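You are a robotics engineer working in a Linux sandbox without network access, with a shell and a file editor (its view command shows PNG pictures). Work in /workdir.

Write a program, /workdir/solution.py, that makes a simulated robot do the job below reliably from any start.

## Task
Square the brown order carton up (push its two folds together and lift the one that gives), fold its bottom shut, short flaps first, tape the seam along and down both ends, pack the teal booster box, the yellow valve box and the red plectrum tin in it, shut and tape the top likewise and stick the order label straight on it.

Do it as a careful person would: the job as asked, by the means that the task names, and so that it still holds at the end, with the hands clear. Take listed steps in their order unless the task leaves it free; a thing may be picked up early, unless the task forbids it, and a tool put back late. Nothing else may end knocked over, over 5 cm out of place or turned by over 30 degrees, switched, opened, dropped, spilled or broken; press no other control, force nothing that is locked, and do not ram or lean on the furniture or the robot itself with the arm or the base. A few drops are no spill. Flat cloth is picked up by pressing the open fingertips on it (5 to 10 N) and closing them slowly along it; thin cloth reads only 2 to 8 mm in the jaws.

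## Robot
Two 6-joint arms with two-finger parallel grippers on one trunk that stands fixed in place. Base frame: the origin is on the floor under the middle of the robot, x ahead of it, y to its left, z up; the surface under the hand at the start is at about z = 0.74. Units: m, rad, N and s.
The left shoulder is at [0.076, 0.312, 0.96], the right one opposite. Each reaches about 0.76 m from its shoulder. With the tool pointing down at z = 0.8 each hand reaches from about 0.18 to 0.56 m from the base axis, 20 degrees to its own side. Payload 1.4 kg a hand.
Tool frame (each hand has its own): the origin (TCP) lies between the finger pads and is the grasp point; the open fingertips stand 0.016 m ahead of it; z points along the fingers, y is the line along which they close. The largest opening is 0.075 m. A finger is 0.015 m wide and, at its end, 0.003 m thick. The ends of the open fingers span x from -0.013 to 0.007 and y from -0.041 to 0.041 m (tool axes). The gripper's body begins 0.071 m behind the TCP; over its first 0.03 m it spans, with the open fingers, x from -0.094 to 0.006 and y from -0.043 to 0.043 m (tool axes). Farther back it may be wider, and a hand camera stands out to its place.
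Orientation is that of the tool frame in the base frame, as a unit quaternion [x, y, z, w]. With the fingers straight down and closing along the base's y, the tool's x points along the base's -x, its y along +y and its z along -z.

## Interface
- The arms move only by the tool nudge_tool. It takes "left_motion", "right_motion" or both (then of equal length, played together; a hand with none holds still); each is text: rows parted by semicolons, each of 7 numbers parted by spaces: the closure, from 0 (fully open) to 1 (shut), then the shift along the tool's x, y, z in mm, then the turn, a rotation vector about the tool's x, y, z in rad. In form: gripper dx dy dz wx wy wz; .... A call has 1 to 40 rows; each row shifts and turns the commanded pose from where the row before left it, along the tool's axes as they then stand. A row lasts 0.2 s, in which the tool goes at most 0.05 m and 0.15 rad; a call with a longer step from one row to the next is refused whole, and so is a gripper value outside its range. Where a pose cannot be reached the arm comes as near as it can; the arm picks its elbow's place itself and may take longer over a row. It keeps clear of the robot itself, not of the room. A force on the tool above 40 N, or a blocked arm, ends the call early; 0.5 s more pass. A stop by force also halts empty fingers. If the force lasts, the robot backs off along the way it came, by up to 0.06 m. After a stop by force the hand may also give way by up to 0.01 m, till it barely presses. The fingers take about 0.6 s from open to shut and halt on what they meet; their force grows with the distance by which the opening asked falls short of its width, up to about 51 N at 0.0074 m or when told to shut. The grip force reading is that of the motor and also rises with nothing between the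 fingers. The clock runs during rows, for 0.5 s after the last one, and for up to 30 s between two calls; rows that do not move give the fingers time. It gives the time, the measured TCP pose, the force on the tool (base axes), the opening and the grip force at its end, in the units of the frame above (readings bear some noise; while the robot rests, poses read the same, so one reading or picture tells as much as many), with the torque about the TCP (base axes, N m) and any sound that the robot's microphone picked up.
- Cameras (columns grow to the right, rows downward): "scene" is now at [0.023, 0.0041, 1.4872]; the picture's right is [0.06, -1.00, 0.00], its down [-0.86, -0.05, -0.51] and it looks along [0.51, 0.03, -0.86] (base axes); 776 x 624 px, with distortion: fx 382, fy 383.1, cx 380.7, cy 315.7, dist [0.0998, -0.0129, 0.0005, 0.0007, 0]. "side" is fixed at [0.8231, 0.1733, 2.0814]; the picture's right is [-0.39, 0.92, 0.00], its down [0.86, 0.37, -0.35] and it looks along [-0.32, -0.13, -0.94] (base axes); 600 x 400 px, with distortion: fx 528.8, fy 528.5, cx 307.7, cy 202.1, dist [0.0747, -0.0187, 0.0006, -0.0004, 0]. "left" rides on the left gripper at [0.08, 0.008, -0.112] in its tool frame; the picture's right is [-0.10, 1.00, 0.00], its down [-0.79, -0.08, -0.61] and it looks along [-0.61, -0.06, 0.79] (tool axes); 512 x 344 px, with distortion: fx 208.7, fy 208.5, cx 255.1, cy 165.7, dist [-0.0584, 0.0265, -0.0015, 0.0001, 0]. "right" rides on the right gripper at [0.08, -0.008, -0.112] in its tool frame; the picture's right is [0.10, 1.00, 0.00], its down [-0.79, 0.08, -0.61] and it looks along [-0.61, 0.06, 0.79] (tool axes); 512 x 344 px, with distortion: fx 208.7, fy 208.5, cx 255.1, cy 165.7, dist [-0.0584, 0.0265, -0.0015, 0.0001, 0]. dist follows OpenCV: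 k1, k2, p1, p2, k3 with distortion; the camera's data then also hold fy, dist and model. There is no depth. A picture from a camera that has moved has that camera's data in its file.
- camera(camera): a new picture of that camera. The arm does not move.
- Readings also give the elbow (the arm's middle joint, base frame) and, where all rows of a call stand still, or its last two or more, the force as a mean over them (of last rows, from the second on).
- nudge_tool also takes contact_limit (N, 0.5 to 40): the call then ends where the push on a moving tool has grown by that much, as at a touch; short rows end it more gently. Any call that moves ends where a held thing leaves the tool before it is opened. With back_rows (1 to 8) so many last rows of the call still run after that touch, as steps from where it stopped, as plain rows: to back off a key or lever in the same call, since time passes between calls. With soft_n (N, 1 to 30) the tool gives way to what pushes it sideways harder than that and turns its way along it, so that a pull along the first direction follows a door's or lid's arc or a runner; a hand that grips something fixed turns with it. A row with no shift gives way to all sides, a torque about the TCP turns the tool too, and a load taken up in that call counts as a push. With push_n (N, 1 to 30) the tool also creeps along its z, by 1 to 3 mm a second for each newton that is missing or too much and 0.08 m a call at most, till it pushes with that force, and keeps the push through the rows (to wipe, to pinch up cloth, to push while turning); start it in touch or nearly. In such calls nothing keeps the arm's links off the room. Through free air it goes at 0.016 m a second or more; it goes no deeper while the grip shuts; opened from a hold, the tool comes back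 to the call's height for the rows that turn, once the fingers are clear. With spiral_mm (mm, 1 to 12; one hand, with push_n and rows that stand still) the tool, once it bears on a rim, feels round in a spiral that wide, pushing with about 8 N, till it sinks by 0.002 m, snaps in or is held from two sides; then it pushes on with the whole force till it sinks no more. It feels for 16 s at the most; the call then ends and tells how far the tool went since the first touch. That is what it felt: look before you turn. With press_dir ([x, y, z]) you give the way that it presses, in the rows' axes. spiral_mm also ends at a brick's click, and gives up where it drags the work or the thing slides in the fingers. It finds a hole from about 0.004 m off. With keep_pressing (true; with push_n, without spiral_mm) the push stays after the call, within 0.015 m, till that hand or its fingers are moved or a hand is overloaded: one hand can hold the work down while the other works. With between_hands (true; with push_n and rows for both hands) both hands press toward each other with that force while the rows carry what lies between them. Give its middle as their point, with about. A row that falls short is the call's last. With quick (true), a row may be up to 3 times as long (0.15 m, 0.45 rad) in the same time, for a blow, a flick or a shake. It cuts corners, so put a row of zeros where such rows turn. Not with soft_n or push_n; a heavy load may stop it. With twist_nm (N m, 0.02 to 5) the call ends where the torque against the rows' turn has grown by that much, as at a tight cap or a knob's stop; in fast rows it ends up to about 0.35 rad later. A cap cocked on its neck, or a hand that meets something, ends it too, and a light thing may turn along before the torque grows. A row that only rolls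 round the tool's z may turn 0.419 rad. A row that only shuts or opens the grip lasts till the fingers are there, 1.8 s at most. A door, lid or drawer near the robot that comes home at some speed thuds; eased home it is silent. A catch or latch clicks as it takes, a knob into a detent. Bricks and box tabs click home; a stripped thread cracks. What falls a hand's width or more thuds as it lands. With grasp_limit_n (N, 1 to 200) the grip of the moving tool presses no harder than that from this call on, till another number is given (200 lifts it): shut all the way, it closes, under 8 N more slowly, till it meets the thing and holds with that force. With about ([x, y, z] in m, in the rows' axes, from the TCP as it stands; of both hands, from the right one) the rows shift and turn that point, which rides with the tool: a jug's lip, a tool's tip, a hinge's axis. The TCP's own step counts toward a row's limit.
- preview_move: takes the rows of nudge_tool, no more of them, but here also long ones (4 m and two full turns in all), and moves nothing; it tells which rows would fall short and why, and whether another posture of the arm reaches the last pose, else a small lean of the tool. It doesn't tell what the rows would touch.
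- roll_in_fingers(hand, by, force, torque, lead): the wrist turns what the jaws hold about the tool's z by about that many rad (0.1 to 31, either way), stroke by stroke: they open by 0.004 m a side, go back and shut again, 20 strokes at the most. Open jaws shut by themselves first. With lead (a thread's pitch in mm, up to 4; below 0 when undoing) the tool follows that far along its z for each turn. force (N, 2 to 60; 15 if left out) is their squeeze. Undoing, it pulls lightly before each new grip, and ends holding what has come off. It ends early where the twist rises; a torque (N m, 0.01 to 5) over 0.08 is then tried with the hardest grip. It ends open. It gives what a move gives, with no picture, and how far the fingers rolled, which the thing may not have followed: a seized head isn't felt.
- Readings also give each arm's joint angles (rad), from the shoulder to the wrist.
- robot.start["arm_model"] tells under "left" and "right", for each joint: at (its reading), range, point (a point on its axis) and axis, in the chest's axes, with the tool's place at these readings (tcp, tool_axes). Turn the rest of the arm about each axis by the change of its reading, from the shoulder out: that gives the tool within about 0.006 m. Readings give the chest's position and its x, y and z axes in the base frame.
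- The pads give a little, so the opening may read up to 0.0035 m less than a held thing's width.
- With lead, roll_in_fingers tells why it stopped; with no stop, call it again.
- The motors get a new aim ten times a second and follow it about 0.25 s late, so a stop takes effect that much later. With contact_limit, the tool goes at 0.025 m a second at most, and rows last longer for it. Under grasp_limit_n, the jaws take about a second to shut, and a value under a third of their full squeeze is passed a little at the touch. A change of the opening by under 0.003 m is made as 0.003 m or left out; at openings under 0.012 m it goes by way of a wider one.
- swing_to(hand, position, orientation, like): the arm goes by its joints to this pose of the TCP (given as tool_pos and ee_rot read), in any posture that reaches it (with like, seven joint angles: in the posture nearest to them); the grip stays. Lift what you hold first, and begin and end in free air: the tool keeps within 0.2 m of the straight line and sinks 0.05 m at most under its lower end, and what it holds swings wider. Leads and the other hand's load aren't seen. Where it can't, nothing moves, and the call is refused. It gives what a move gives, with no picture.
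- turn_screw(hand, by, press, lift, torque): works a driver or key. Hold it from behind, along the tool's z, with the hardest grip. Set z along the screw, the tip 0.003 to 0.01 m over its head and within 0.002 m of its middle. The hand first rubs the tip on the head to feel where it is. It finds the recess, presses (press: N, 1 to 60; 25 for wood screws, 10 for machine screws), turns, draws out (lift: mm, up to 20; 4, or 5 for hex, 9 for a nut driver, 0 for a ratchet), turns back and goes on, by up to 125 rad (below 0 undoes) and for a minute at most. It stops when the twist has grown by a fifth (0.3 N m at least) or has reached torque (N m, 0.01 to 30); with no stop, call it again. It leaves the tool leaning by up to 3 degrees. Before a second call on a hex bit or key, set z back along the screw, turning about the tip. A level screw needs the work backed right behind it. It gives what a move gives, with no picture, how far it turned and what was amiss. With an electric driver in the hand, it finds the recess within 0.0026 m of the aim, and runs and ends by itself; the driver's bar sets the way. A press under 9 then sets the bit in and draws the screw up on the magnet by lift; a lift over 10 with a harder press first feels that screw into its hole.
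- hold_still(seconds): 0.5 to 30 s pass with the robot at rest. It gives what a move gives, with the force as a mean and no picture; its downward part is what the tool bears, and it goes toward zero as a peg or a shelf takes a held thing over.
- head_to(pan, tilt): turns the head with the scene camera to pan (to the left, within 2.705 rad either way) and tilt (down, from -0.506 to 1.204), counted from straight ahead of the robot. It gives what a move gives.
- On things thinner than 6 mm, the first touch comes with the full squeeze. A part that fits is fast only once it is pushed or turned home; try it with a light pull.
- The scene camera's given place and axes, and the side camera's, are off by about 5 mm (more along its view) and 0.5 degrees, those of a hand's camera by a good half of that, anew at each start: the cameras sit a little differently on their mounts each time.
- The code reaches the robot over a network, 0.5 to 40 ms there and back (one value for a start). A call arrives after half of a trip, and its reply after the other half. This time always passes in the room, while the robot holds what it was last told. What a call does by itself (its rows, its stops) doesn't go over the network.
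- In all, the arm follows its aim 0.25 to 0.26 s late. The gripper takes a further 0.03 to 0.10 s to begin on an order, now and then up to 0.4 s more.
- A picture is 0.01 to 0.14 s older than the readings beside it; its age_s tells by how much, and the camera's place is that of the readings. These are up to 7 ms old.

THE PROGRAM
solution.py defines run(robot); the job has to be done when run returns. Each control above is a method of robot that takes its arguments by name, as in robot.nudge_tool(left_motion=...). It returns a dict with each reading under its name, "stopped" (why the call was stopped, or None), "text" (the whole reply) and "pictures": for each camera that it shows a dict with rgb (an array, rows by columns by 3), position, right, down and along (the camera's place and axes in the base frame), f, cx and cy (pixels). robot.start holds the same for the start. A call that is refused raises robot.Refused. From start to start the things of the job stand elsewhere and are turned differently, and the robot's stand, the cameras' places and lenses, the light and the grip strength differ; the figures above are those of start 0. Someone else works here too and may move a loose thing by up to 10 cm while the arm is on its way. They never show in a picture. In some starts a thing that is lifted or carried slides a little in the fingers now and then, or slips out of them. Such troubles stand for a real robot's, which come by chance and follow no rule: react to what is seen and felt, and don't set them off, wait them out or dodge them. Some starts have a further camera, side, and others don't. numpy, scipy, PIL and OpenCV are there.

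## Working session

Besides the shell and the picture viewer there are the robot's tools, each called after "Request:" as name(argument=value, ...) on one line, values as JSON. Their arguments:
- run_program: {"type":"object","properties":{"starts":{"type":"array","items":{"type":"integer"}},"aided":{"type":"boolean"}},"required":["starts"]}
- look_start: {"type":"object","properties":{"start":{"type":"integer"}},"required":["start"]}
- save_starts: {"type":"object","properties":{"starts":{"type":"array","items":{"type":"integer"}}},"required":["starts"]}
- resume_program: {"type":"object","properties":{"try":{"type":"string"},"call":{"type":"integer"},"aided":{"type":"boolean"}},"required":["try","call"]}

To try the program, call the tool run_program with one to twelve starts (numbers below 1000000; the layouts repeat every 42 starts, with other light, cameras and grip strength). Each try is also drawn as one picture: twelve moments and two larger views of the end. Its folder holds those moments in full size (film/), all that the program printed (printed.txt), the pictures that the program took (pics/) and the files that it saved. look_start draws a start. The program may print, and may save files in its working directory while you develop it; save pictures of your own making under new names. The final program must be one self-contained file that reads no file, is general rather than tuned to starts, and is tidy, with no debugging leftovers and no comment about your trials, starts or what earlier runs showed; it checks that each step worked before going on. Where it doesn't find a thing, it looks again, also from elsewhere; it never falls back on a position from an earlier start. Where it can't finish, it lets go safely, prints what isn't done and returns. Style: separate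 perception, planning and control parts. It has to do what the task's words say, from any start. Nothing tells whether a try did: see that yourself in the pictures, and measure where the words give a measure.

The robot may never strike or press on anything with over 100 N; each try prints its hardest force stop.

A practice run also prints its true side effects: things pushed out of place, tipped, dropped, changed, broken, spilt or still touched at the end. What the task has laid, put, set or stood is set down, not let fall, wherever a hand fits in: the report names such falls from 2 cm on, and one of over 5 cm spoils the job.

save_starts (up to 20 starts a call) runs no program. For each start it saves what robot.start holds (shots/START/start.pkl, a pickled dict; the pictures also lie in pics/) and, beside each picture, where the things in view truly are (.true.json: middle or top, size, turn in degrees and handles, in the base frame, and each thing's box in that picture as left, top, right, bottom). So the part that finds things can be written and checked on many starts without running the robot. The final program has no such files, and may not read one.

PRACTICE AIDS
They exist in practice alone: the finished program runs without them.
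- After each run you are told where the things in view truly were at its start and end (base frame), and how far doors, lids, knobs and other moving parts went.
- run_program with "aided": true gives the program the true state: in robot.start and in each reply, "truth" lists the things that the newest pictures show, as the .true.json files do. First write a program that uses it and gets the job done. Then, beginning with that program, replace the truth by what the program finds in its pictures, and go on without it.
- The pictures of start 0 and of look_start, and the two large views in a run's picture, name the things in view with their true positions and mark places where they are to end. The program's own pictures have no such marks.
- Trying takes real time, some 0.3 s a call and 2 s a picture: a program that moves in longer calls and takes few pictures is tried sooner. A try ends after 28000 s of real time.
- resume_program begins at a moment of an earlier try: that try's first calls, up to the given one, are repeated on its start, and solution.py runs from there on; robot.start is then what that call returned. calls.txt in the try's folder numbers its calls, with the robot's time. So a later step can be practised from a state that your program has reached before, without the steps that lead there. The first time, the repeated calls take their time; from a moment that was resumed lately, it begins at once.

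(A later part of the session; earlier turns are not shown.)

```bash
cd /workdir; cat dev/vision.py
```

```text
# ======================================================================================
# Perception: fitting shapes to pictures
# ======================================================================================
class Shape:
    """Edges (pairs of points) and the parallelograms (a corner and two sides) that may hide them."""

    def __init__(self, lines=(), faces=()):
        self.lines, self.faces = np.reshape(lines, (-1, 2, 3)), np.reshape(faces, (-1, 3, 3))

    def __add__(self, other):
        return Shape(np.vstack([self.lines, other.lines]), np.vstack([self.faces, other.faces]))

    def placed(self, T):
        faces = self.faces @ T[:3, :3].T
        faces[:, 0] += T[:3, 3]
        return Shape(at(T, self.lines), faces)

    def hides(self, points, eye):
        corner, u, v = self.faces.transpose(1, 0, 2)
        normal, rays = np.cross(u, v), eye - points
        with np.errstate(divide='ignore', invalid='ignore'):
            part = ((corner * normal).sum(1) - points @ normal.T) / (rays @ normal.T)
            hits = points[:, None] + part[..., None] * rays[:, None] - corner
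            a, b = ((hits * np.cross(p, q)).sum(2) / (normal * normal).sum(1) for p, q in ((v, normal), (normal, u)))
            return ((part * np.linalg.norm(rays, axis=1)[:, None] > 0.006) & (abs(a - 0.5) < 0.5) & (abs(b - 0.5) < 0.5)).any(1)

    def surface(self, spacing):
        def parts(side):
            n = max(1, round(np.linalg.norm(side) / spacing))
            return (np.arange(n) + 0.5) / n

        return np.array([corner + a * u + b * v for corner, u, v in self.faces for a in parts(u) for b in parts(v)])


def loop(points):
    return np.stack([points, np.roll(points, -1, axis=0)], 1)


def panel(corner, u, v):
    return Shape(loop(np.array([corner, corner + u, corner + u + v, corner + v])), [corner, u, v])


def block(size):
    low, sides = -np.asarray(size) / 2, np.diag(size)
    rolled = [np.roll(sides, k, axis=0) for k in range(3)]
    return Shape([[low + i * v + j * w, low + i * v + j * w + u] for u, v, w in rolled for i in (0, 1) for j in (0, 1)],
                 [[low + i * u, v, w] for u, v, w in rolled for i in (0, 1)])


def ring(middle, radius, count=24):
    return middle + radius * np.array([heading(deg) for deg in np.arange(count) * 360 / count])


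def drum(middle, radius, height):
    low, high = (ring(middle + way * height / 2 * Z, radius) for way in (-1, 1))
    return Shape(np.vstack([loop(low), loop(high)]), [[a, b - a, height * Z] for a, b in loop(low)]
                 + [[rim[k], rim[k + 2] - rim[k], rim[k - 10] - rim[k]] for rim in (low, high) for k in range(0, 12, 2)])


class Picture:
    """A camera's picture and the geometry that it was taken with. It is blind behind each set of points in cover."""

    def __init__(self, shot, mount=np.eye(4), cover=()):
        self.rgb = np.asarray(shot['rgb'], np.float32)
        self.camera = pose(shot['position'], np.column_stack([shot['right'], shot['down'], shot['along']])) @ mount
        self.focal = np.array([shot['f'], shot.get('fy', shot['f'])])
        self.centre = np.array([shot['cx'], shot['cy']])
        self.dist = np.array(shot.get('dist', np.zeros(5)), float)
        self.sharp, self.soft = self._channels(0.6) * np.float32([1, 2.5, 1.5]), self._channels(1.2)
        self.free = np.ones(self.rgb.shape[:2], np.float32)
        for points in cover:
            cv2.fillConvexPoly(self.free, cv2.convexHull(np.int32(self.project(points))), 0)
        self.free = cv2.erode(self.free, np.ones((7, 7)), borderValue=0)

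    def _channels(self, blur):
        """Lightness, red over green, and green over blue, all as logarithms: shadows change only the first."""
        red, green, blue = np.log(cv2.GaussianBlur(self.rgb, (0, 0), blur) + 8).transpose(2, 0, 1)
        return np.dstack([(red + green + blue) / 3, red - green, green - blue])

    def near_edge(self):
        step = 2 * np.linalg.norm(np.dstack(np.gradient(self.sharp, axis=(0, 1))), axis=2)
        return cv2.GaussianBlur(cv2.dilate(np.float32(above(step, 0.11, 0.05)), np.ones((5, 5))), (0, 0), 2)

    def project(self, points):
        local = at(inv(self.camera), points)
        depth = np.maximum(local[..., 2], 1e-3)
        x, y = np.clip(local[..., 0] / depth, -2, 2), np.clip(local[..., 1] / depth, -2, 2)
        k1, k2, p1, p2, k3 = self.dist
        r2 = x * x + y * y
        gain = 1 + r2 * (k1 + r2 * (k2 + r2 * k3))
        bent = np.stack([x * gain + 2 * p1 * x * y + p2 * (r2 + 2 * x * x), y * gain + p1 * (r2 + 2 * y * y) + 2 * p2 * x * y], -1)
        return bent * self.focal + self.centre

    @staticmethod
    def read(image, pixels):
        rows = np.float32(pixels).reshape(-1, pixels.shape[-2], 2)
        values = cv2.remap(image, rows, None, cv2.INTER_LINEAR, borderMode=cv2.BORDER_REPLICATE)
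        return values.reshape(pixels.shape[:-1] + image.shape[2:])

    def sample(self, image, points):
        return self.read(image, self.project(points))

    def spots(self, shape):
        """Places every few pixels along the visible edges: the number of each one's edge, and how far along that it is."""
        ends = self.project(shape.lines)
        counts = np.clip(np.round(np.linalg.norm(ends[:, 1] - ends[:, 0], axis=1) / 4), 1, 150).astype(int)
        index, part = np.repeat(np.arange(len(counts)), counts), np.concatenate([(np.arange(n) + 0.5) / n for n in counts])
        points = along_lines(shape, index, part)
        seen = (self.sample(self.free, points) > 0.5) & ~shape.hides(points, self.camera[:3, 3])
        return index[seen], part[seen]

    def edges_across(self, shape, index, part, offsets, likeness=None):
        """For each such place its pixel and normal, and how clear an edge the picture has at each offset from it.
        With a likeness, only edges count at which that changes too."""
        pixels = self.project(along_lines(shape, index, part))
        along = self.project(along_lines(shape, index, part + 0.01)) - pixels
        along /= np.linalg.norm(along, axis=1, keepdims=True) + 1e-9
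        normal = along[:, ::-1] * (1, -1)

        def across(image, shift):
            strip = pixels[:, None] + (offsets[:, None] + shift) * normal[:, None]
            return sum(self.read(image, strip + k * along[:, None]) for k in (-2.5, -1.25, 0, 1.25, 2.5)) / 5

        before, after = across(self.sharp, -1), across(self.sharp, 1)
        step = np.linalg.norm(after - before, axis=2)
        plain = step * (np.exp(before[..., 0]) + np.exp(after[..., 0]))
        peak = (plain > np.roll(plain, 1, axis=1)) & (plain >= np.roll(plain, -1, axis=1))
        peak[:, [0, -1]] = False
        border = 1 if likeness is None else abs(across(likeness, 2) - across(likeness, -2)) / 2
        return pixels, normal, peak * border * step ** 2 / (step ** 2 + 0.07 ** 2)

    def judge(self, shape):
        """How well the picture bears out the visible edges: summed over their length, and as a mean from 0 to 1.
        Edges that fall together count once."""
        index, part = self.spots(shape)
        if not len(index):
            return 0.0, 0.0
        offsets = np.arange(-2.5, 2.6, FINE)
        pixels, _, clear = self.edges_across(shape, index, part, offsets)
        support, weight = (clear * np.exp(-offsets ** 2 / 3)).max(1), 1 / np.exp(-cdist(pixels, pixels, 'sqeuclidean') / 8).sum(1)
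        return weight @ (support - 0.4), np.average(support, weights=weight)

    def fit(self, shape_of, start, spread, windows=(3, 2, 1.2, 0.8), likeness=None):
        """The numbers, about so far from the given ones, for which the shape's edges lie on the picture's."""
        start, spread = np.array(start, float), np.array(spread, float)
        change = np.zeros(len(start))
        for window in windows:
            shape, offsets = shape_of(*start + change * spread), np.arange(-3.5 * window, 3.5 * window, FINE)
            index, part = self.spots(shape)
            check(len(index) > 8, 'the thing is out of view')
            pixels, normal, clear = self.edges_across(shape, index, part, offsets, likeness)
            moved = [along_lines(shape_of(*start + (change + d) * spread), index, part) for d in 0.01 * np.eye(len(start))]
            slope = ((self.project(np.array(moved)) - pixels) * normal).sum(2).T / 0.01
            more = np.zeros(len(start))
            for _ in range(12):
                pull = clear * np.exp(-0.5 * ((offsets - (slope @ more)[:, None]) / window) ** 2)
                weight = 1 / (pull.sum(1) + 0.15) / (2 * window) ** 2
                more = np.linalg.solve((slope.T * weight * pull.sum(1)) @ slope + np.eye(len(start)),
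                                       slope.T @ (weight * (pull @ offsets)) - change)
            change += more
        return start + change * spread

    def share(self, likeness, points):
        """The mean likeness at those of the points that are in view."""
        free = self.sample(self.free, points)
        check(free.mean() > 0.2, 'the thing is out of view')
        return np.average(self.sample(likeness, points), weights=free)

    def search(self, patches, level, xs, ys, yaws):
        """The pose in which the points of each patch lie best on their likeness."""
        patches = [(likeness * self.free, points) for likeness, points in patches]
        grids = [np.arange(*grid) for grid in (xs, ys, yaws)]
        for shrink in (3, 9, None):
            places = level_grid(*grids[:2], level).reshape(-1, 3)
            scores = np.array([sum(self.sample(likeness, places[:, None] + points @ turn(Z, deg).T).mean(1)
                                   for likeness, points in patches) for deg in grids[2]])
            row, column = np.unravel_index(scores.argmax(), scores.shape)
            found = (*places[column, :2], grids[2][row])
            if not shrink:
                return flat_pose(*found, level)
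            grids = [value + np.arange(-4, 5) * grid[2] / shrink for value, grid in zip(found, (xs, ys, yaws))]

    def adjust(self, shape, T, spread, likeness=None, windows=(4, 2.5, 1.5, 1, 0.7)):
        """The pose near this one at which the shape's edges lie on the picture's. The spread is in m and degrees."""
        return T @ small_pose(*self.fit(lambda *error: shape.placed(T @ small_pose(*error)), np.zeros(6), spread, windows, likeness))

    def colour(self, *names):
        """From -1 to 1, how much each pixel looks like one of these. Print is smoothed over."""
        light, red, yellow = self.soft.transpose(2, 0, 1)
        light = light - np.percentile(light, 70)
        limits = {'red': [(red, 0.48, 0.12), (red - 1.5 * yellow, 0.05, 0.12)], 'teal': [(-red, 0.2, 0.12)],
                  'yellow': [(yellow - 2 * red, 0.3, 0.15), (yellow, 0.75, 0.15)],
                  'orange': [(red, 0.36, 0.06), (yellow, 0.58, 0.08), (2.5 * red - yellow, 0.0, 0.1)],
                  'white': [(light, -0.3, 0.15), (-yellow, -0.27, 0.06)], 'dark': [(-light, 0.45, 0.15), (-yellow, -0.22, 0.06)]}
        likeness = np.float32(np.max([np.min([above(*limit) for limit in limits[name]], axis=0) for name in names], axis=0))
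        return cv2.morphologyEx(likeness, cv2.MORPH_CLOSE, cv2.getStructuringElement(cv2.MORPH_ELLIPSE, (7, 7)))


FINE = 0.25                                                  # pixels between samples across an edge


def small_pose(x, y, z, *spin):
    return pose([x, y, z], Rotation.from_rotvec(np.radians(spin)).as_matrix())


def along_lines(shape, index, part):
    lines = shape.lines[index]
    return lines[:, 0] + part[:, None] * (lines[:, 1] - lines[:, 0])


def level_grid(xs, ys, level):
    return np.stack(np.meshgrid(xs, ys, [level], indexing='ij'), -1)[:, :, 0]


def above(values, limit, softness):
    """From -1 well below the limit to 1 well above it."""
    return np.clip((values - limit) / softness, -1, 1)


# ======================================================================================
# Perception: the shapes and colours of the things
# ======================================================================================
PLATE = panel(np.array([-0.079, -0.432, 0.86]), 0.241 * X, 0.864 * Y)


def hand_cover(tool, width):
    """The fingers and the body of a gripper."""
    finger = np.vstack([corners((-0.013, -0.001, 0.012), (0.007, 0.003, 0.017)), corners((-0.03, -0.001, -0.03), (0.007, 0.012, -0.03)),
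                        corners((-0.08, -0.001, -0.07), (0.007, 0.024, -0.055))]) + width / 2 * Y
    return [at(tool, part) for part in (finger, finger * (1, -1, 1), corners((-0.094, -0.05, -0.14), (0.008, 0.05, -0.066)))]


def find_mount(picture):
    """How the head camera really sits, from the outline of the plate that the robot's arms stand on."""
    def plate(*error):
        return PLATE.placed(picture.camera @ inv(small_pose(*error)) @ inv(picture.camera))

    middle = level_grid(np.arange(0.02, 0.13, 0.01), np.arange(-0.15, 0.15, 0.01), 0.86).reshape(-1, 3)
    grey = np.median(picture.sample(picture.soft, middle), axis=0)[1:]
    slope = np.linalg.norm(np.dstack(np.gradient(picture.soft, axis=(0, 1))), axis=2)
    _, regions = cv2.connectedComponents(np.uint8((slope < 0.04) & (np.linalg.norm(picture.soft[..., 1:] - grey, axis=2) < 0.17)))
    own = np.median(picture.sample(np.float32(regions), middle))
    likeness = 2 * cv2.morphologyEx(cv2.dilate(np.float32(regions == own), np.ones((3, 3))), cv2.MORPH_CLOSE, np.ones((5, 5))) - 1
    return small_pose(*picture.fit(plate, np.zeros(6), (0.005, 0.005, 0.01, 0.5, 0.5, 0.5), (8, 5, 3, 2, 1.2, 0.8, 0.6), likeness))


def arm_cover(hand, tool, width):
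    joints, cube = chain(hand, nearest_posture(hand, tool))[1], corners(-0.045 * np.ones(3), 0.045 * np.ones(3))
    links = [np.vstack([a + cube, b + cube]) for a, b in zip(joints, [*joints[1:5], at(tool, (-0.044, 0, -0.12))])]
    return links + hand_cover(tool, width) + [at(tool, corners((0, -0.02, -0.135), (0.1, 0.02, -0.09)))]


def tube_shape(angle, upper=(0, 0, 0, 0), lower=True):
    """The carton standing round its middle. The upper flaps' angles: left and right end, left and right flank."""
    across = WIDTH / 2 * heading(angle)
    inner = np.array([-LENGTH / 2 * X + across, -LENGTH / 2 * X - across, LENGTH / 2 * X - across, LENGTH / 2 * X + across])
    shape = Shape()
    for (start, end), folded, long in zip(loop(inner), np.take(upper, (0, 3, 1, 2)), (0, 1, 0, 1)):
        along = unit(end - start)
        out, half = np.cross(along, Z), (HEIGHT + 0.001) / 2 - BOARD * (1 - long)
        start, side = start + BOARD * out, end - start
        wall = panel(start - half * Z, side, 2 * half * Z)
        up = cos(folded) * Z - sin(folded) * out
        hinge = start + half * Z + BOARD / 2 * (np.cross(along, up) - out) + SLOT * along
        flap = panel(hinge, side - 2 * SLOT * along, (FLAP + 0.0015 * long) * up)
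        foot = panel(start - half * Z + SLOT * along, side - 2 * SLOT * along, -(FLAP + 0.0015 * long) * Z)
        shape += Shape(flap.lines[int(folded < 25):], flap.faces) + Shape(wall.lines[[3] if lower else [0, 3]], wall.faces)
        shape += Shape(foot.lines[1:], foot.faces) if lower else Shape()
    return shape


SLOT = 0.002


def lying_tube(angle):
    return tube_shape(angle).placed(pose(BOARD * Z + WIDTH / 2 * (cos(angle) * X + sin(angle) * Z), turn(X, 90)))


def standing_carton(level, flaps, angle=90):
    return tube_shape(angle, flaps, level == BOTTOM_UP).placed(pose((level - (HEIGHT + 0.001) / 2) * Z))


def card_likeness(picture):
    """Card is a little redder than the table's wood, in light and shade alike. Tape and deep shadow tell nothing."""
    light, red, yellow = picture.soft.transpose(2, 0, 1)
    table = picture.sample(picture.soft, level_grid(np.arange(0.38, 0.8, 0.01), np.arange(-0.5, 0.3, 0.01), TABLE)).reshape(-1, 3)
    table = table[table[:, 2] > 0.7 * np.median(table[:, 2])]
    tint = red - 0.5 * yellow - np.percentile(table[:, 1] - 0.5 * table[:, 2], 30)
    likeness = np.minimum(above(tint, 0.03, 0.02), above(yellow, 0.55 * np.median(table[:, 2]), 0.04))
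    likeness[(red > np.median(table[:, 1]) + 0.25) | (light < np.median(table[:, 0]) - 1.5)] = 0
    return likeness


Sighting = collections.namedtuple('Sighting', 'pose shape angles evidence support')


def fit_carton(picture, shape_of, T, angle, doubt):
    """The shape depends on the angle between the walls."""
    x, y, yaw, angle = picture.fit(lambda x, y, yaw, angle: shape_of(angle).placed(flat_pose(x, y, yaw)),
                                   (*T[:2, 3], yaw_of(T), angle), (0.01, 0.01, 4, doubt))
    T, shape = flat_pose(x, y, yaw), shape_of(angle)
    return Sighting(T, shape, angle, *picture.judge(shape.placed(T)))


def best_sighting(sightings):
    return max(sightings, key=lambda sighting: sighting.evidence)


def search_carton(picture, likeness, shape, yaws):
    """By its colour, and by the edges that are in view when it stands in the middle of the table."""
    outline = along_lines(shape, *picture.spots(shape.placed(flat_pose(0.43, 0, np.mean(yaws[:2])))))
    return picture.search([(likeness, shape.surface(0.035)), (picture.near_edge, outline[::3])], TABLE,
                          (0.26, 0.66, 0.015), (-0.27, 0.28, 0.015), yaws)


def find_tube(picture, yaws):
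    """The carton flat or lying as a tube, with the angle that it is opened to."""
    likeness = card_likeness(picture)
    return best_sighting(fit_carton(picture, lying_tube, search_carton(picture, likeness, lying_tube(angle), yaws), angle, doubt)
                         for angle, doubt in [(2, 0.5), *[(deg, 5) for deg in (15, 30, 45, 60)], *[(deg, 2.5) for deg in (72, 80, 87, 94, 101)]])


OPEN, SHUT = (0, 0, 0, 0), (93, 93, 90, 90)
STAGES = (OPEN, (93, 93, 0, 0), (93, 93, 0, 54), (93, 93, 54, 54), SHUT)


def find_carton(picture, level, yaws, stages=STAGES):
    """The standing carton, with the angles of its upper flaps."""
    likeness, found = card_likeness(picture), []

    def fit(flaps, T):
        return fit_carton(picture, functools.partial(standing_carton, level, flaps), T, 90, 2)._replace(angles=flaps)

    for flaps in stages:
        found.append(fit(np.array(flaps), search_carton(picture, likeness, standing_carton(level, flaps), yaws)))
    best = best_sighting(found)
    for _ in range(2 * (len(stages) > 1)):
        flaps = best.angles
        for k in (3, 2, 1, 0):
            options = [np.where(np.arange(4) == k, angle, flaps) for angle in range(-9, 110 if k < 2 else 91, 3)]
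            flaps = max(options, key=lambda option: picture.judge(standing_carton(level, option).placed(best.pose))[0]
                        - 3 * (abs(option[k] - flaps[k]) > 12))
        best = fit(flaps, best.pose)
    return best


def along_the_seam(level):
    return [(along, level + BOARD / 2) for along in np.arange(-0.1, 0.101, 0.01)]


def taped_part(picture, C, places, contrast):
    """Of these places (along the carton, height) on its middle line. Tape is yellower than the card beside it."""
    yellow = picture.sample(picture.soft[..., 2], at(C, [[(x, aside, z) for aside in (-0.055, -0.007, 0.007, 0.055)] for x, z in places]))
    note(np.percentile(yellow[:, 1:3].min(1) - yellow[:, [0, 3]].min(1), [10, 50]).round(2))
    return np.mean(yellow[:, 1:3].min(1) > yellow[:, [0, 3]].min(1) + contrast)


GUN = (block((0.122, 0.021, 0.032)).placed(pose(0.003 * X)) + drum(ROLL, ROLL_RADIUS, 0.048) + Shape(loop(ring(ROLL + 0.025 * Z, 0.0375)))
       + drum(ROLLER, ROLLER_RADIUS, 0.048))
GUN_TOPS = (('red', level_grid(np.arange(-0.05, 0.06, 0.01), (-0.006, 0.006), 0.016).reshape(-1, 3)),
            ('red', np.vstack([ring(ROLL + 0.025 * Z, radius, 12) for radius in (0.012, 0.03)])), ('orange', ring(ROLL + 0.024 * Z, 0.046)))
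LABEL_SHAPE = panel(-LABEL / 2, LABEL * X, LABEL * Y)
LABEL_TOPS = (('white', LABEL_SHAPE.surface(0.01)),
              ('dark', np.array([[x, y, -0.002] for x in np.arange(-0.02, 0.07, 0.01) for y in (-0.045, 0.045)]
                                + [[0.066, y, -0.002] for y in np.arange(-0.04, 0.041, 0.01)])))
FROM_THE_HEAD = (0.005, 0.005, 0.0005, 0.1, 0.1, 4)         # doubt about the pose of a thing that lies level
FROM_THE_HAND = (0.006, 0.006, 0.006, 2.5, 2.5, 4)
ANYWHERE = ((0.2, 0.85, 0.012), (-0.6, 0.48, 0.012))


def around(T, distance=0.03, angle=15):
    """Search ranges round a pose."""
    return *[(v - distance, v + distance + 0.001, distance / 6) for v in T[:2, 3]], (yaw_of(T) - angle, yaw_of(T) + angle + 1, angle / 3)


def find_coloured(picture, shape, tops, outline, level, ranges, doubt):
    """The pose of a thing, first by the colours of its top, then by its outline."""
    patches = [(picture.colour(name), points) for name, points in tops]
    T = picture.adjust(shape, picture.search(patches, level, *ranges), doubt, picture.colour(*outline))
    match = np.mean([picture.share(likeness, at(T, points)) for likeness, points in patches])
    note(match)
    check(match > 0.4, 'the thing is not there')
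    return flat_pose(*T[:2, 3], yaw_of(T), T[2, 3])


def find_gun(picture, ranges, doubt):
    return find_coloured(picture, GUN, GUN_TOPS, ('red', 'orange'), GUN_LEVEL, ranges, doubt)


def find_label(picture, ranges, doubt):
    return find_coloured(picture, LABEL_SHAPE, LABEL_TOPS, ('white',), LABEL_LEVEL, ranges, doubt)


def find_item(picture, name, ranges, doubt):
    colour, shape = name.split()[0], block(ITEMS[name])
    return find_coloured(picture, shape, [(colour, shape.surface(0.014))], (colour, 'white'), TRAY_LEVEL + ITEMS[name][2] / 2, ranges, doubt)


def find_table_edge(picture):
    """How far ahead the table begins: the farthest strong step from dark to light that runs all along."""
    xs = np.arange(0.14, 0.42, 0.002)
    light = np.log(picture.sample(picture.rgb, level_grid(xs, np.arange(-0.45, 0.25, 0.004), TABLE))[..., 0] + 10)
    steps = np.median(light[6:] - light[:-6], axis=1)
    strong = np.flatnonzero(steps > 0.5 * steps.max())
    return xs[3 + strong[-1]] - 0.004


def find_clutter(picture, edge):
    """Points round whatever stands on the table and is less brown than it."""
    xs, ys = np.arange(edge + 0.015, 0.75, 0.004), np.arange(-0.33, 0.40, 0.004)
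    colours = cv2.blur(picture.sample(picture.rgb, level_grid(xs, ys, TABLE)), (3, 3))
    blueness = (colours[..., 2] + 3) / (colours[..., 0] + 3)
    other = (blueness > 1.45 * np.percentile(blueness, 30)).astype(np.uint8)
    other = cv2.morphologyEx(other, cv2.MORPH_OPEN, np.ones((3, 3), np.uint8))
    rows, columns = np.nonzero(other - cv2.erode(other, np.ones((3, 3), np.uint8)))
    return np.column_stack([xs[rows], ys[columns]])
```

```bash
cd /workdir; grep -n "spot\|> carton \|^[0-9]*:\|RETRY\|PV" runs/073_start21/detail.txt | cut -c1-170 | head -60; echo; head -80 runs/077_start21/detail.txt | cut -c1-190
```

```text
1:0:finding the things 0.0 real 0
7:   spot [0.395 0.05 ] -40.0 crosswise [0.38 0.05] -95.0
8:1:squaring the carton up 2.9 real 25
27:2:standing the carton on end 94.2 real 144
30:   > carton 131.3 [394  68] -97 3 0 0 -3 err [-2  5] 0.4 90 lw=87 sup 0.71
31:3:folding the short flaps of the bottom 131.3 real 201
32:   > carton 131.3 [391  68] -98 3 -6 -3 0 err [0 2] -0.6 90 lw=87 sup 0.77
36:   > carton 165.6 [390  73] -96 105 96 -3 0 err [-2  1] 0.0 90 lb=97 lw=88 sup 0.81
37:4:folding the long flaps of the bottom 165.6 real 248
39:   > carton 195.9 [393  49] -36 96 99 -6 3 err [-4  1] 0.1 90 bb=-7 lb=97 lw=87 sup 0.78
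40:   > carton 195.9 [394  50] -36 87 99 -3 0 err [-4  2] 0.1 90 bb=-7 lb=97 lw=87 sup 0.74
50:   > carton 241.5 [381  34] -36 96 96 -3 60 err [-3  1] 0.1 90 bb=-4 lb=97 lw=87 sup 0.72
60:   > carton 288.7 [386  34] -35 96 102 54 51 err [4 2] 0.2 90 bb=53 lb=97 lw=92 sup 0.79
61:5:taping the bottom 288.7 real 512
100:   > carton 432.4 [388  34] -35 105 9 66 69 err [4 1] -0.2 90 lb=97 lw=92 sup 0.65
102:6:turning the carton over 432.4 real 922
104:   > carton 432.4 [387  34] -35 108 3 66 66 err [4 1] -0.1 90 lb=97 lw=92 sup 0.64
113:  PV 465.6 right hand would fall short: row 5 (row 5: the arm would meet the robot's body; short by 0.006 m and 0.0 rad; no clear posture rea
115:  PV 467.5 right hand would fall short: row 1 (row 1: the arm would meet the robot's body; short by 0.012 m and 0.035 rad; no clear posture r
116:  PV 468.7 right hand would fall short: row 1 (row 1: the arm would meet the robot's body; short by 0.023 m and 0.035 rad; another posture of
118:   RETRY 475.7 the carton did not swing round
120:   > carton 480.4 [355  65] -27 3 0 3 0 err [-2  2] 0.3 90  sup 0.8
121:7:packing the teal booster box 480.4 real 1033
122:   > carton 480.4 [355  64] -27 3 0 3 0 err [-3  2] 0.3 90  sup 0.82
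123:   > carton 480.4 [355  65] -27 3 0 3 0 err [-3  2] 0.4 90  sup 0.8

7:packing the teal booster box 480.4 real 0
   > carton 480.4 [355  64] -27 3 0 3 0 err [-2  2] 0.3 90  sup 0.79
   > item 480.4 [489 324 765] -85 err [3 3 0] 0 0.748
   > item_at_hand 493.9 [493 321 765] -92 err [7 0 0] -7 0.57
   teal booster box width 0.0546 tilt 0 (0, 0) [ 0.003 -0.     0.002]
   > carton_has_moved 504.9 False 0.02 11.519 10.182 0.496 42.719 0.766
   down 509.8 [0.326, -0.003, 0.792] 156.0 90 bb=90 fb=90 lb=91 lw=92 rb=90 miss [ 1 -3  4] [-2 -3 -2] F [ 0  1 -3] [0 0 0]
   > item_is_inside 514.8 True 0.463
      teal booster box [-10.  38.  28.] 9 0 [0.747, 0.789]
      order label [291. -26.  75.] -82 0 [0.814, 0.816]
8:packing the yellow valve box 518.8 real 74
   > carton 518.8 [364  70] -22 0 0 0 0 err [-3  1] -0.2 90  sup 0.79
   > item 518.8 [403 316 764] -85 err [0 2 0] 0 0.794
   > item_at_hand 534.5 [413 311 768] -91 err [10 -3  4] -6 0.778
   yellow valve box width 0.0378 tilt 0 (0, 0) [0.003 0.001 0.001]
   down 550.2 [0.331, -0.001, 0.792] 158.0 90 bb=90 fb=90 lb=90 lw=92 rb=90 miss [0 0 4] [-2 -2 -3] F [ 0 -1 -3] [0 0 1]
   > item_is_inside 555.4 True 0.662
      teal booster box [-13.  30.  28.] 4 0 [0.747, 0.789]
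      yellow valve box [-41. -45.  27.] 10 0 [0.747, 0.787]
      order label [282. -58.  75.] -87 0 [0.814, 0.816]
9:packing the red plectrum tin 559.3 real 155
   > item 559.3 [319 309 755] -90 err [-2  2  0] -5 0.704
   > item_at_hand 573.6 [326 303 753] -92 err [ 5 -4 -2] -7 0.676
   red plectrum tin width 0.0516 tilt 25 (0, 0) [ 0.    -0.001 -0.001]
   down 591.1 [0.332, -0.001, 0.792] 158.0 90 bb=90 fb=90 lb=90 rb=90 miss [ 5 -8 11] [-2 -2 -4] F [ 2 -1 -6] [0 0 1]
   > item_is_inside 597.1 True 0.922
      teal booster box [-14.  34.  28.] 8 0 [0.747, 0.789]
      yellow valve box [-39. -46.  27.] 10 0 [0.747, 0.787]
      red plectrum tin [ 64. -39.  18.] 5 0 [0.747, 0.769]
      order label [282. -58.  75.] -87 0 [0.814, 0.816]
10:folding the short flaps of the top 601.0 real 230
   > carton 601.0 [363  67] -22 0 0 0 0 err [-3  1] 0.4 90  sup 0.81
   turned 619.3 [0.302, 0.067, 0.794] 91.0 90 fb=90 ft=3 lb=90 lw=92 rb=90 miss [ 4 -1  1] [-2 -2 -4] F [-2  0  0] [0 1 2]
   > carton 629.0 [377  66] -89 0 0 0 3 err [-3 -1] -0.2 90  sup 0.84
   deep 642.3 [0.302, 0.068, 0.792] 91.0 90 fb=90 lb=90 lt=148 lw=92 rb=90 rt=130 miss [  7 -13   9] [ 0 -3  2] F [ 1  6 -8] [ 0 -4 -5]
   > carton 659.2 [377  68] -89 87 93 0 3 err [-1 -1] -0.3 90 rt=78 sup 0.83
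11:folding the long flaps of the top 659.2 real 348
   > carton 659.2 [378  68] -89 87 90 0 3 err [-1 -1] -0.4 90 rt=78 sup 0.83
   turned 679.3 [0.35, -0.008, 0.792] 144.0 90 fb=90 lb=90 lt=93 lw=92 rb=90 rt=78 miss [3 0 2] [-3  0  2] F [ 0  0 -1] [ 1  0 -2]
   > carton 685.9 [398  54] -36 75 99 0 0 err [-3  1] -0.1 90 rt=78 sup 0.81
   > carton 685.9 [398  53] -36 81 96 0 3 err [-3  1] -0.1 90 rt=78 sup 0.77
   play 0.0029 0.0047
   8 705.8 [ -2. -77. -53.] 144.0 90 bb=90 bt=6 fb=90 ft=8 lb=90 lt=93 rb=90 rt=88 L [-54  55  -2] [-2  0  3] [ 1 -5 -4] R [-24 -63  62] [1 3 8] [ 0  6 -1]
   18 707.1 [ -2. -77. -53.] 144.0 90 bb=90 bt=6 fb=90 ft=14 lb=90 lt=93 rb=90 rt=88 L [-54  55  -2] [-2 -1  3] [ 1 -6 -4] R [-24 -55  61] [1 1 6] [ 0 10 -3]
   30 708.3 [ -2. -77. -53.] 144.0 90 bb=90 bt=6 fb=90 ft=24 lb=90 lt=93 rb=90 rt=88 L [-54  55  -2] [-2 -1  3] [ 1 -6 -4] R [-24 -44  58] [1 1 7] [ 0 10 -5]
   42 709.6 [ -2. -77. -53.] 144.0 90 bb=90 bt=6 fb=90 ft=36 lb=90 lt=93 rb=90 rt=88 L [-54  55  -2] [-2 -1  3] [ 1 -6 -3] R [-24 -32  53] [1 4 9] [ 0  7 -6]
   55 711.1 [ -2. -77. -53.] 144.0 90 bb=90 bt=6 fb=90 ft=49 lt=93 lw=92 rb=90 rt=89 L [-54  55  -2] [-2  0  3] [ 1 -5 -3] R [-25 -22  43] [0 7 9] [ 0  6 -8]
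   70 712.5 [ -2. -77. -53.] 144.0 90 bb=90 bt=6 fb=90 ft=67 lt=93 lw=92 rb=90 rt=89 L [-54  56  -1] [-2  0  3] [ 1 -4 -4] R [-25 -11  26] [ 0 11  6] [ 0  1 -7]
   82 713.7 [ -2. -77. -53.] 144.0 90 bb=90 bt=6 fb=90 ft=78 lt=93 lw=92 rb=90 rt=89 L [-54  56  -1] [-2  1  3] [ 1 -2 -4] R [-26  -8  14] [-1 12  4] [ 0  0 -7]
   90 714.7 [ -2. -77. -53.] 144.0 90 bb=90 bt=6 fb=90 ft=90 lb=90 lt=93 rb=90 rt=90 L [-54  57  -1] [-2  1  3] [ 1 -2 -3] R [-26 -17  -3] [-1  3 -4] [ 0 -1 -9]
   > carton 734.4 [397  54] -36 81 93 0 54 err [-2  0] 0.2 90 rt=89 sup 0.72
   > carton 734.4 [398  54] -36 81 93 0 51 err [-1  1] 0.1 90 rt=89 sup 0.75
   play 0.0047 0.004
   8 753.5 [ -2. -77. -53.] 144.0 90 bt=11 fb=90 ft=53 lb=90 lt=93 lw=92 rb=90 rt=89 L [-2 65 49] [-2 -1 -6] [ 0 -6  0] R [  2 -73 -12] [2 1 5] [-1  8  0]
   18 754.8 [ -2. -75. -53.] 143.0 89 bt=14 fb=90 ft=53 lb=90 lt=93 lw=92 rb=90 rt=89 L [ 1 61 50] [ 1  3 -4] [-1 -7 -1] R [  2 -73 -12] [2 2 5] [0 8 0]
   30 756.0 [ -1. -75. -53.] 143.0 90 bt=29 fb=90 ft=53 lb=90 lt=93 lw=92 rb=90 rt=89 L [ 1 49 44] [ 1  3 -8] [ 0 -7 -3] R [  2 -72 -13] [2 3 4] [0 7 0]
   42 757.5 [ -1. -75. -53.] 143.0 90 bb=90 bt=44 fb=90 ft=53 lt=93 lw=92 rb=90 rt=89 L [ 2 38 37] [ 2  0 -7] [-1 -5 -4] R [  2 -72 -13] [2 3 4] [0 6 0]
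   55 758.7 [ -1. -75. -53.] 144.0 90 bb=90 bt=60 fb=90 ft=53 lt=93 lw=92 rb=90 rt=89 L [ 1 28 25] [ 1 -2 -8] [-1 -4 -5] R [  2 -72 -13] [2 3 4] [0 5 0]
   70 760.1 [ -1. -75. -53.] 144.0 90 bb=90 bt=80 fb=90 ft=53 lt=93 lw=92 rb=90 rt=89 L [ 2 22 10] [  2  -3 -10] [-1 -2 -5] R [  2 -72 -13] [2 3 4] [0 4 0]
   82 761.4 [ -1. -75. -53.] 144.0 90 bb=90 bt=90 fb=90 ft=53 lt=93 lw=92 rb=90 rt=90 L [ 3 22  0] [ 3 -1 -9] [-1 -1 -6] R [  2 -72 -13] [2 3 4] [0 3 0]
   90 762.4 [ -1. -75. -53.] 144.0 90 bb=90 bt=90 fb=90 ft=53 lt=93 lw=92 rb=90 rt=90 L [ 3 22 -2] [ 3  0 -3] [  0  -1 -11] R [  2 -72 -13] [2 2 4] [0 2 0]
   > carton 781.9 [399  55] -36 102 93 54 54 err [-1  0] -0.1 90 bt=53 rt=89 sup 0.77
12:taping the top 781.9 real 604
   > gun 781.9 [ 423 -416  769] 50 err [-1  2  0] -1 1.0
   > gun_at_hand 793.4 [ 426 -412  764] 54 err [ 2  6 -5] 3 1.0
   width 0.0218
   > held_gun 811.0 [-7  8  2] err [ 0  1 -2] 0.701
   -0.150 -0.055 814.6 [-147    2  -51] 3 F [-0.2 -1.9 -2.1] L [ -4   0 -22] true [-143    2  -48] 3 [ 1 77] 144.0
   -0.126 -0.055 816.4 [-122    4  -59] 1 F [ 5.9 -0.7 -0.3] L [ -4   0 -22] true [-128    8  -58] 3 [ 1 77] 144.0 rip
   ahead -0.003
   -0.126 -0.035 817.8 [-119    3  -39] 1 F [5.7 0.1 1.5] L [ -4   0 -22] true [-128    7  -38] 3 [ 1 77] 144.0 snap, rip
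   -0.126 -0.014 819.2 [-120    0  -18] 1 F [4.6 0.  1.2] L [ -4   0 -22] true [-127    2  -17] 2 [ 1 77] 144.0 rip
   -0.126 -0.004 820.5 [-123    1  -10] 1 F [1.5 0.1 0.5] L [ -4   0 -22] true [-129    3   -9] 3 [ 1 77] 144.0
   -0.126 0.000 821.5 [-123    1   -7] 1 F [1.5 0.1 0.7] L [ -4   0 -22] true [-129    3   -6] 3 [ 1 77] 144.0
   -0.123 0.004 822.5 [-118   -3    2] 1 F [1.3 0.6 0.4] L [ -4   0 -22] true [-122   -2    2] 2 [ 1 77] 144.0
   -0.121 0.008 823.5 [-113   -2    7] 1 F [ 1.1  0.2 -0.1] L [ -4   0 -22] true [-118   -1    8] 2 [ 1 77] 144.0
   -0.118 0.012 824.5 [-106    0   10] 0 F [ 0.8  0.  -0.4] L [ -4   0 -22] true [-111    0   11] 1 [ 1 77] 144.0
   -0.094 0.012 826.4 [-92   3   7] 3 F [-0.1 -0.7 -5.3] L [ -4   0 -22] true [-95   3   9] 4 [ 1 77] 144.0 rip
   -0.035 0.012 829.2 [-40   3   7] 9 F [ 0.3 -0.8 -6. ] L [ -4   0 -22] true [-41   3   9] 9 [ 1 77] 144.0 rip, rip
   0.005 0.012 840.4 [5 6 7] 24 F [-0.8 -2.2 -7.6] L [ -2   1 -21] true [5 6 9] 25 [ 1 77] 144.0 rip, rip
```

```bash
cd /workdir; sed -n 61,101p runs/073_start21/detail.txt | cut -c1-170; echo; grep -n -A8 "held_gun" runs/075_start33/detail.txt | cut -c1-170 | head -50; grep -n -i "tape" runs/077_start21/printed.txt | head; ls runs/077_start21 runs/077_start21/film
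```

```text
5:taping the bottom 288.7 real 512
   > gun_at_hand 297.3 [ 352 -319  762] 3 err [ 0 -2 -7] 3 1.0
   width 0.0218
   > gun 313.1 [ 426 -405  769] 50 err [-1  2  0] -1 1.0
   > gun 313.1 [ 426 -406  769] 50 err [-1  1  0] -1 0.999
   > gun_at_hand 323.7 [ 429 -401  765] 54 err [ 2  6 -4] 3 1.0
   width 0.0218
   > held_gun 342.3 [-8 10  6] err [-2 -1  0] 0.688
   -0.150 -0.055 345.9 [-147    2  -52] 3 F [-0.2 -1.3 -1.3] L [ -3   0 -21] true [-145    2  -52] 3 [-4 75] -35.0
   -0.126 -0.055 347.9 [-120    1  -59] 1 F [ 5.7 -0.1  0.6] L [ -3   0 -21] true [-127    3  -60] 3 [-4 75] -35.0
   ahead -0.0009
   -0.126 -0.035 349.3 [-119   -1  -37] 1 F [5.6 0.8 1.6] L [ -3   0 -21] true [-128    0  -39] 3 [-4 75] -35.0 rip
   -0.126 -0.014 350.7 [-120   -2  -16] 1 F [4.6 1.  1.9] L [ -3   0 -21] true [-127   -3  -17] 3 [-4 75] -35.0 rip
   -0.126 -0.004 351.9 [-122   -1   -7] 1 F [1.3 1.2 1. ] L [ -3   0 -21] true [-129   -1   -8] 3 [-4 75] -35.0
   -0.126 0.000 353.0 [-122    0   -2] 1 F [1.3 0.8 1.1] L [ -3   0 -21] true [-127    0   -4] 2 [-4 75] -35.0
   -0.123 0.004 354.0 [-121    0    0] 1 F [1.4 0.9 0.7] L [ -3   0 -21] true [-127    0   -2] 2 [-4 75] -35.0
   -0.121 0.008 355.0 [-118   -2    5] 1 F [1.2 0.9 0.6] L [ -3   0 -21] true [-123   -1    3] 2 [-4 75] -35.0
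   -0.118 0.012 356.1 [-113   -1   11] 1 F [1.1 0.6 0.1] L [ -3   0 -21] true [-118   -2   10] 2 [-4 75] -35.0
   -0.116 0.016 357.1 [-96   3  13] -1 F [0.2 1.  0.9] L [ -3   0 -21] true [-100    3   11] 0 [-4 74] -35.0
   -0.084 0.012 359.1 [-83   2  10] 3 F [-0.1 -0.4 -5. ] L [ -3   1 -21] true [-87   0  10] 5 [-4 72] -35.0 rip
   -0.035 0.012 361.5 [-42   2   9] 9 F [ 0.4 -0.5 -5.9] L [ -3   1 -21] true [-44   1  10] 10 [-4 72] -35.0 rip
   0.010 0.012 372.7 [6 3 9] 25 F [ 0.3  0.  -5.5] L [ -2   1 -20] true [ 5  2 11] 26 [-4 76] -35.0 rip, rip
   0.045 0.012 376.0 [40  3  9] 41 F [ 0.  -0.6 -5.8] L [ -2   1 -20] true [40  6 11] 42 [-4 76] -35.0 rip, rip
   0.070 0.012 378.6 [67  3 10] 53 F [-0.4 -1.6 -5.4] L [ -2   1 -20] true [66  9 12] 55 [-4 76] -35.0 rip
   0.075 0.012 379.9 [73  0 12] 55 F [-0.4 -1.2 -2.7] L [ -2   1 -20] true [73  5 12] 57 [-4 76] -35.0
   0.085 0.012 381.1 [87 -5  9] 54 F [ 0.   0.1 -2.3] L [ -2   1 -20] true [89  0 11] 55 [-4 76] -35.0
   0.090 0.012 382.1 [93 -2  9] 54 F [-0.5 -0.5 -2.8] L [ -2   1 -20] true [95  4 10] 55 [-4 76] -35.0
   0.095 0.012 383.1 [97 -1  9] 54 F [-0.1 -0.  -2.4] L [ -2   1 -21] true [97  4 11] 56 [-4 76] -35.0
   0.100 0.012 384.1 [102  -1  10] 54 F [-0.2 -0.2 -2.5] L [ -2   1 -21] true [105   3  10] 55 [-4 76] -35.0
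   0.105 0.012 385.2 [107   0  10] 54 F [-0.3 -0.3 -2.5] L [ -2   1 -20] true [108   5  11] 56 [-4 76] -35.0
   0.110 0.012 386.2 [119   0   2] 53 F [-1.1 -1.1 -1.7] L [ -2   1 -20] true [121   5   1] 54 [-4 76] -35.0 rip
   0.115 0.012 387.2 [122   2  -5] 53 F [-0.2 -0.2 -0.3] L [ -2   1 -20] true [124   6  -5] 54 [-4 76] -35.0
   0.126 -0.012 388.9 [126   0 -17] 55 F [-0.6 -0.3  0.2] L [ -2   1 -20] true [125   5 -18] 56 [-4 76] -35.0
   0.126 -0.022 390.1 [123   1 -23] 56 F [-2.4 -0.2  0.6] L [ -2   1 -21] true [124   6 -23] 56 [-4 76] -35.0
   0.126 -0.040 391.5 [123   1 -40] 56 F [-4.2 -0.8  0.3] L [ -2   1 -21] true [123   6 -40] 57 [-4 76] -35.0 rip
   0.126 -0.060 392.9 [123   0 -59] 56 F [-4.6 -0.8 -0.3] L [ -2   1 -21] true [123   6 -59] 56 [-4 76] -35.0 rip
   0.126 -0.060 394.8 [122   0 -59] 47 F [-4.5 -1.4 -1.2] L [ -2   1 -21] true [123   3 -59] 47 [-4 76] -35.0
   0.126 -0.060 396.4 [122   0 -58] 39 F [-4.7 -2.  -2.3] L [ -2   1 -21] true [125   3 -59] 39 [-4 76] -35.0 snap
   > gun 432.4 [ 424 -417  769] 51 err [0 1 0] 0 0.999
   > carton 432.4 [388  34] -35 105 9 66 69 err [4 1] -0.2 90 lb=97 lw=92 sup 0.65
   > seam_is_taped 432.4 True [0.39 0.38 0.41 0.4  0.42 0.44 0.46 0.48 0.51 0.5  0.47 0.46 0.5  0.49 0.49 0.51 0.5  0.53 0.51 0.55 0.56 0.17 0.17 0.14]

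15:   > held_gun 360.9 [-9 21  4] err [-3  0  2] 0.681
16-   -0.150 -0.055 364.5 [-150    2  -60] 3 F [0.  0.1 1.1] L [ -3   0 -20] true [-151    1  -62] 2 [ 2 77] -35.0
17-   -0.126 -0.055 366.2 [-117    1  -63] 1 F [5.6 0.9 2. ] L [ -3   0 -20] true [-126    2  -67] 1 [ 2 77] -35.0
18-   ahead 0.0015
19-   -0.126 -0.035 367.6 [-119   -1  -41] 1 F [5.7 1.1 2.6] L [ -3   0 -20] true [-126   -1  -44] 1 [ 2 77] -35.0 rip
20-   -0.126 -0.014 369.0 [-120   -1  -22] 1 F [4.8 1.7 2.9] L [ -3   0 -20] true [-126   -1  -25] 1 [ 2 77] -35.0
21-   -0.126 -0.004 370.1 [-123    1  -12] 1 F [1.6 1.1 1.4] L [ -3   0 -20] true [-125   -1  -14] 1 [ 2 77] -35.0
22-   -0.126 0.000 371.1 [-122    1   -8] 1 F [1.6 1.1 1.3] L [ -3   0 -20] true [-126    1  -12] 2 [ 2 77] -35.0
23-   -0.123 0.004 372.1 [-123    0   -3] 1 F [1.7 1.  1.2] L [ -3   0 -20] true [-126   -2   -6] 2 [ 2 77] -35.0
--
33:   > held_gun 396.7 [8 4 2] err [-4  0  4] 0.753
34-   0.075 0.012 398.3 [69 -1 14] 50 F [ 1.   0.8 -6.1] L [ -2   1 -20] true [64 -3 12] 51 [ 2 77] -35.0 rip
35-   0.090 0.012 399.4 [83  0 15] 50 F [ 0.7  0.4 -6. ] L [ -2   1 -20] true [79 -2 11] 51 [ 2 77] -35.0 rip
36-   0.100 0.012 400.6 [95  2 10] 51 F [ 0.4  0.3 -4.1] L [ -1   1 -20] true [92 -3 11] 52 [ 2 77] -35.0
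37-   0.105 0.012 401.6 [98  2 11] 51 F [ 0.7  0.5 -4.3] L [ -1   1 -20] true [94 -3 12] 53 [ 2 77] -35.0
38-   0.110 0.012 402.5 [103   1  11] 51 F [ 0.6  0.3 -4.2] L [ -1   1 -20] true [101  -2  11] 52 [ 2 77] -35.0
39-   0.115 0.012 403.5 [110  -1  11] 51 F [ 0.5  0.2 -4. ] L [ -1   1 -20] true [108  -5  10] 51 [ 2 77] -35.0 rip
40-   0.120 0.012 404.4 [127   1  -9] 49 F [-0.4 -0.4 -1.5] L [ -1   1 -20] true [125  -2 -10] 50 [ 2 77] -35.0
41-   0.126 -0.014 406.4 [120   1 -21] 54 F [-3.2  0.4  1.1] L [ -1   1 -20] true [125  -6 -22] 55 [ 2 77] -35.0
1:12    RETRY 858.9 the tape gun is stuck
2:12    RETRY 967.7 the tape gun is stuck
3:12    RETRY 1080.4 the tape gun is stuck
4:12 FAILED 12:taping the top the tape gun is stuck
runs/077_start21:
calls.txt
detail.txt
film
film.png
log.pkl
pics
printed.txt
solution.py

runs/077_start21/film:
00_479s.png
01_819s.png
02_895s.png
03_952s.png
04_964s.png
05_1028s.png
06_1046s.png
07_1053s.png
08_1069s.png
09_1074s.png
10_1078s.png
11_1117s.png
```

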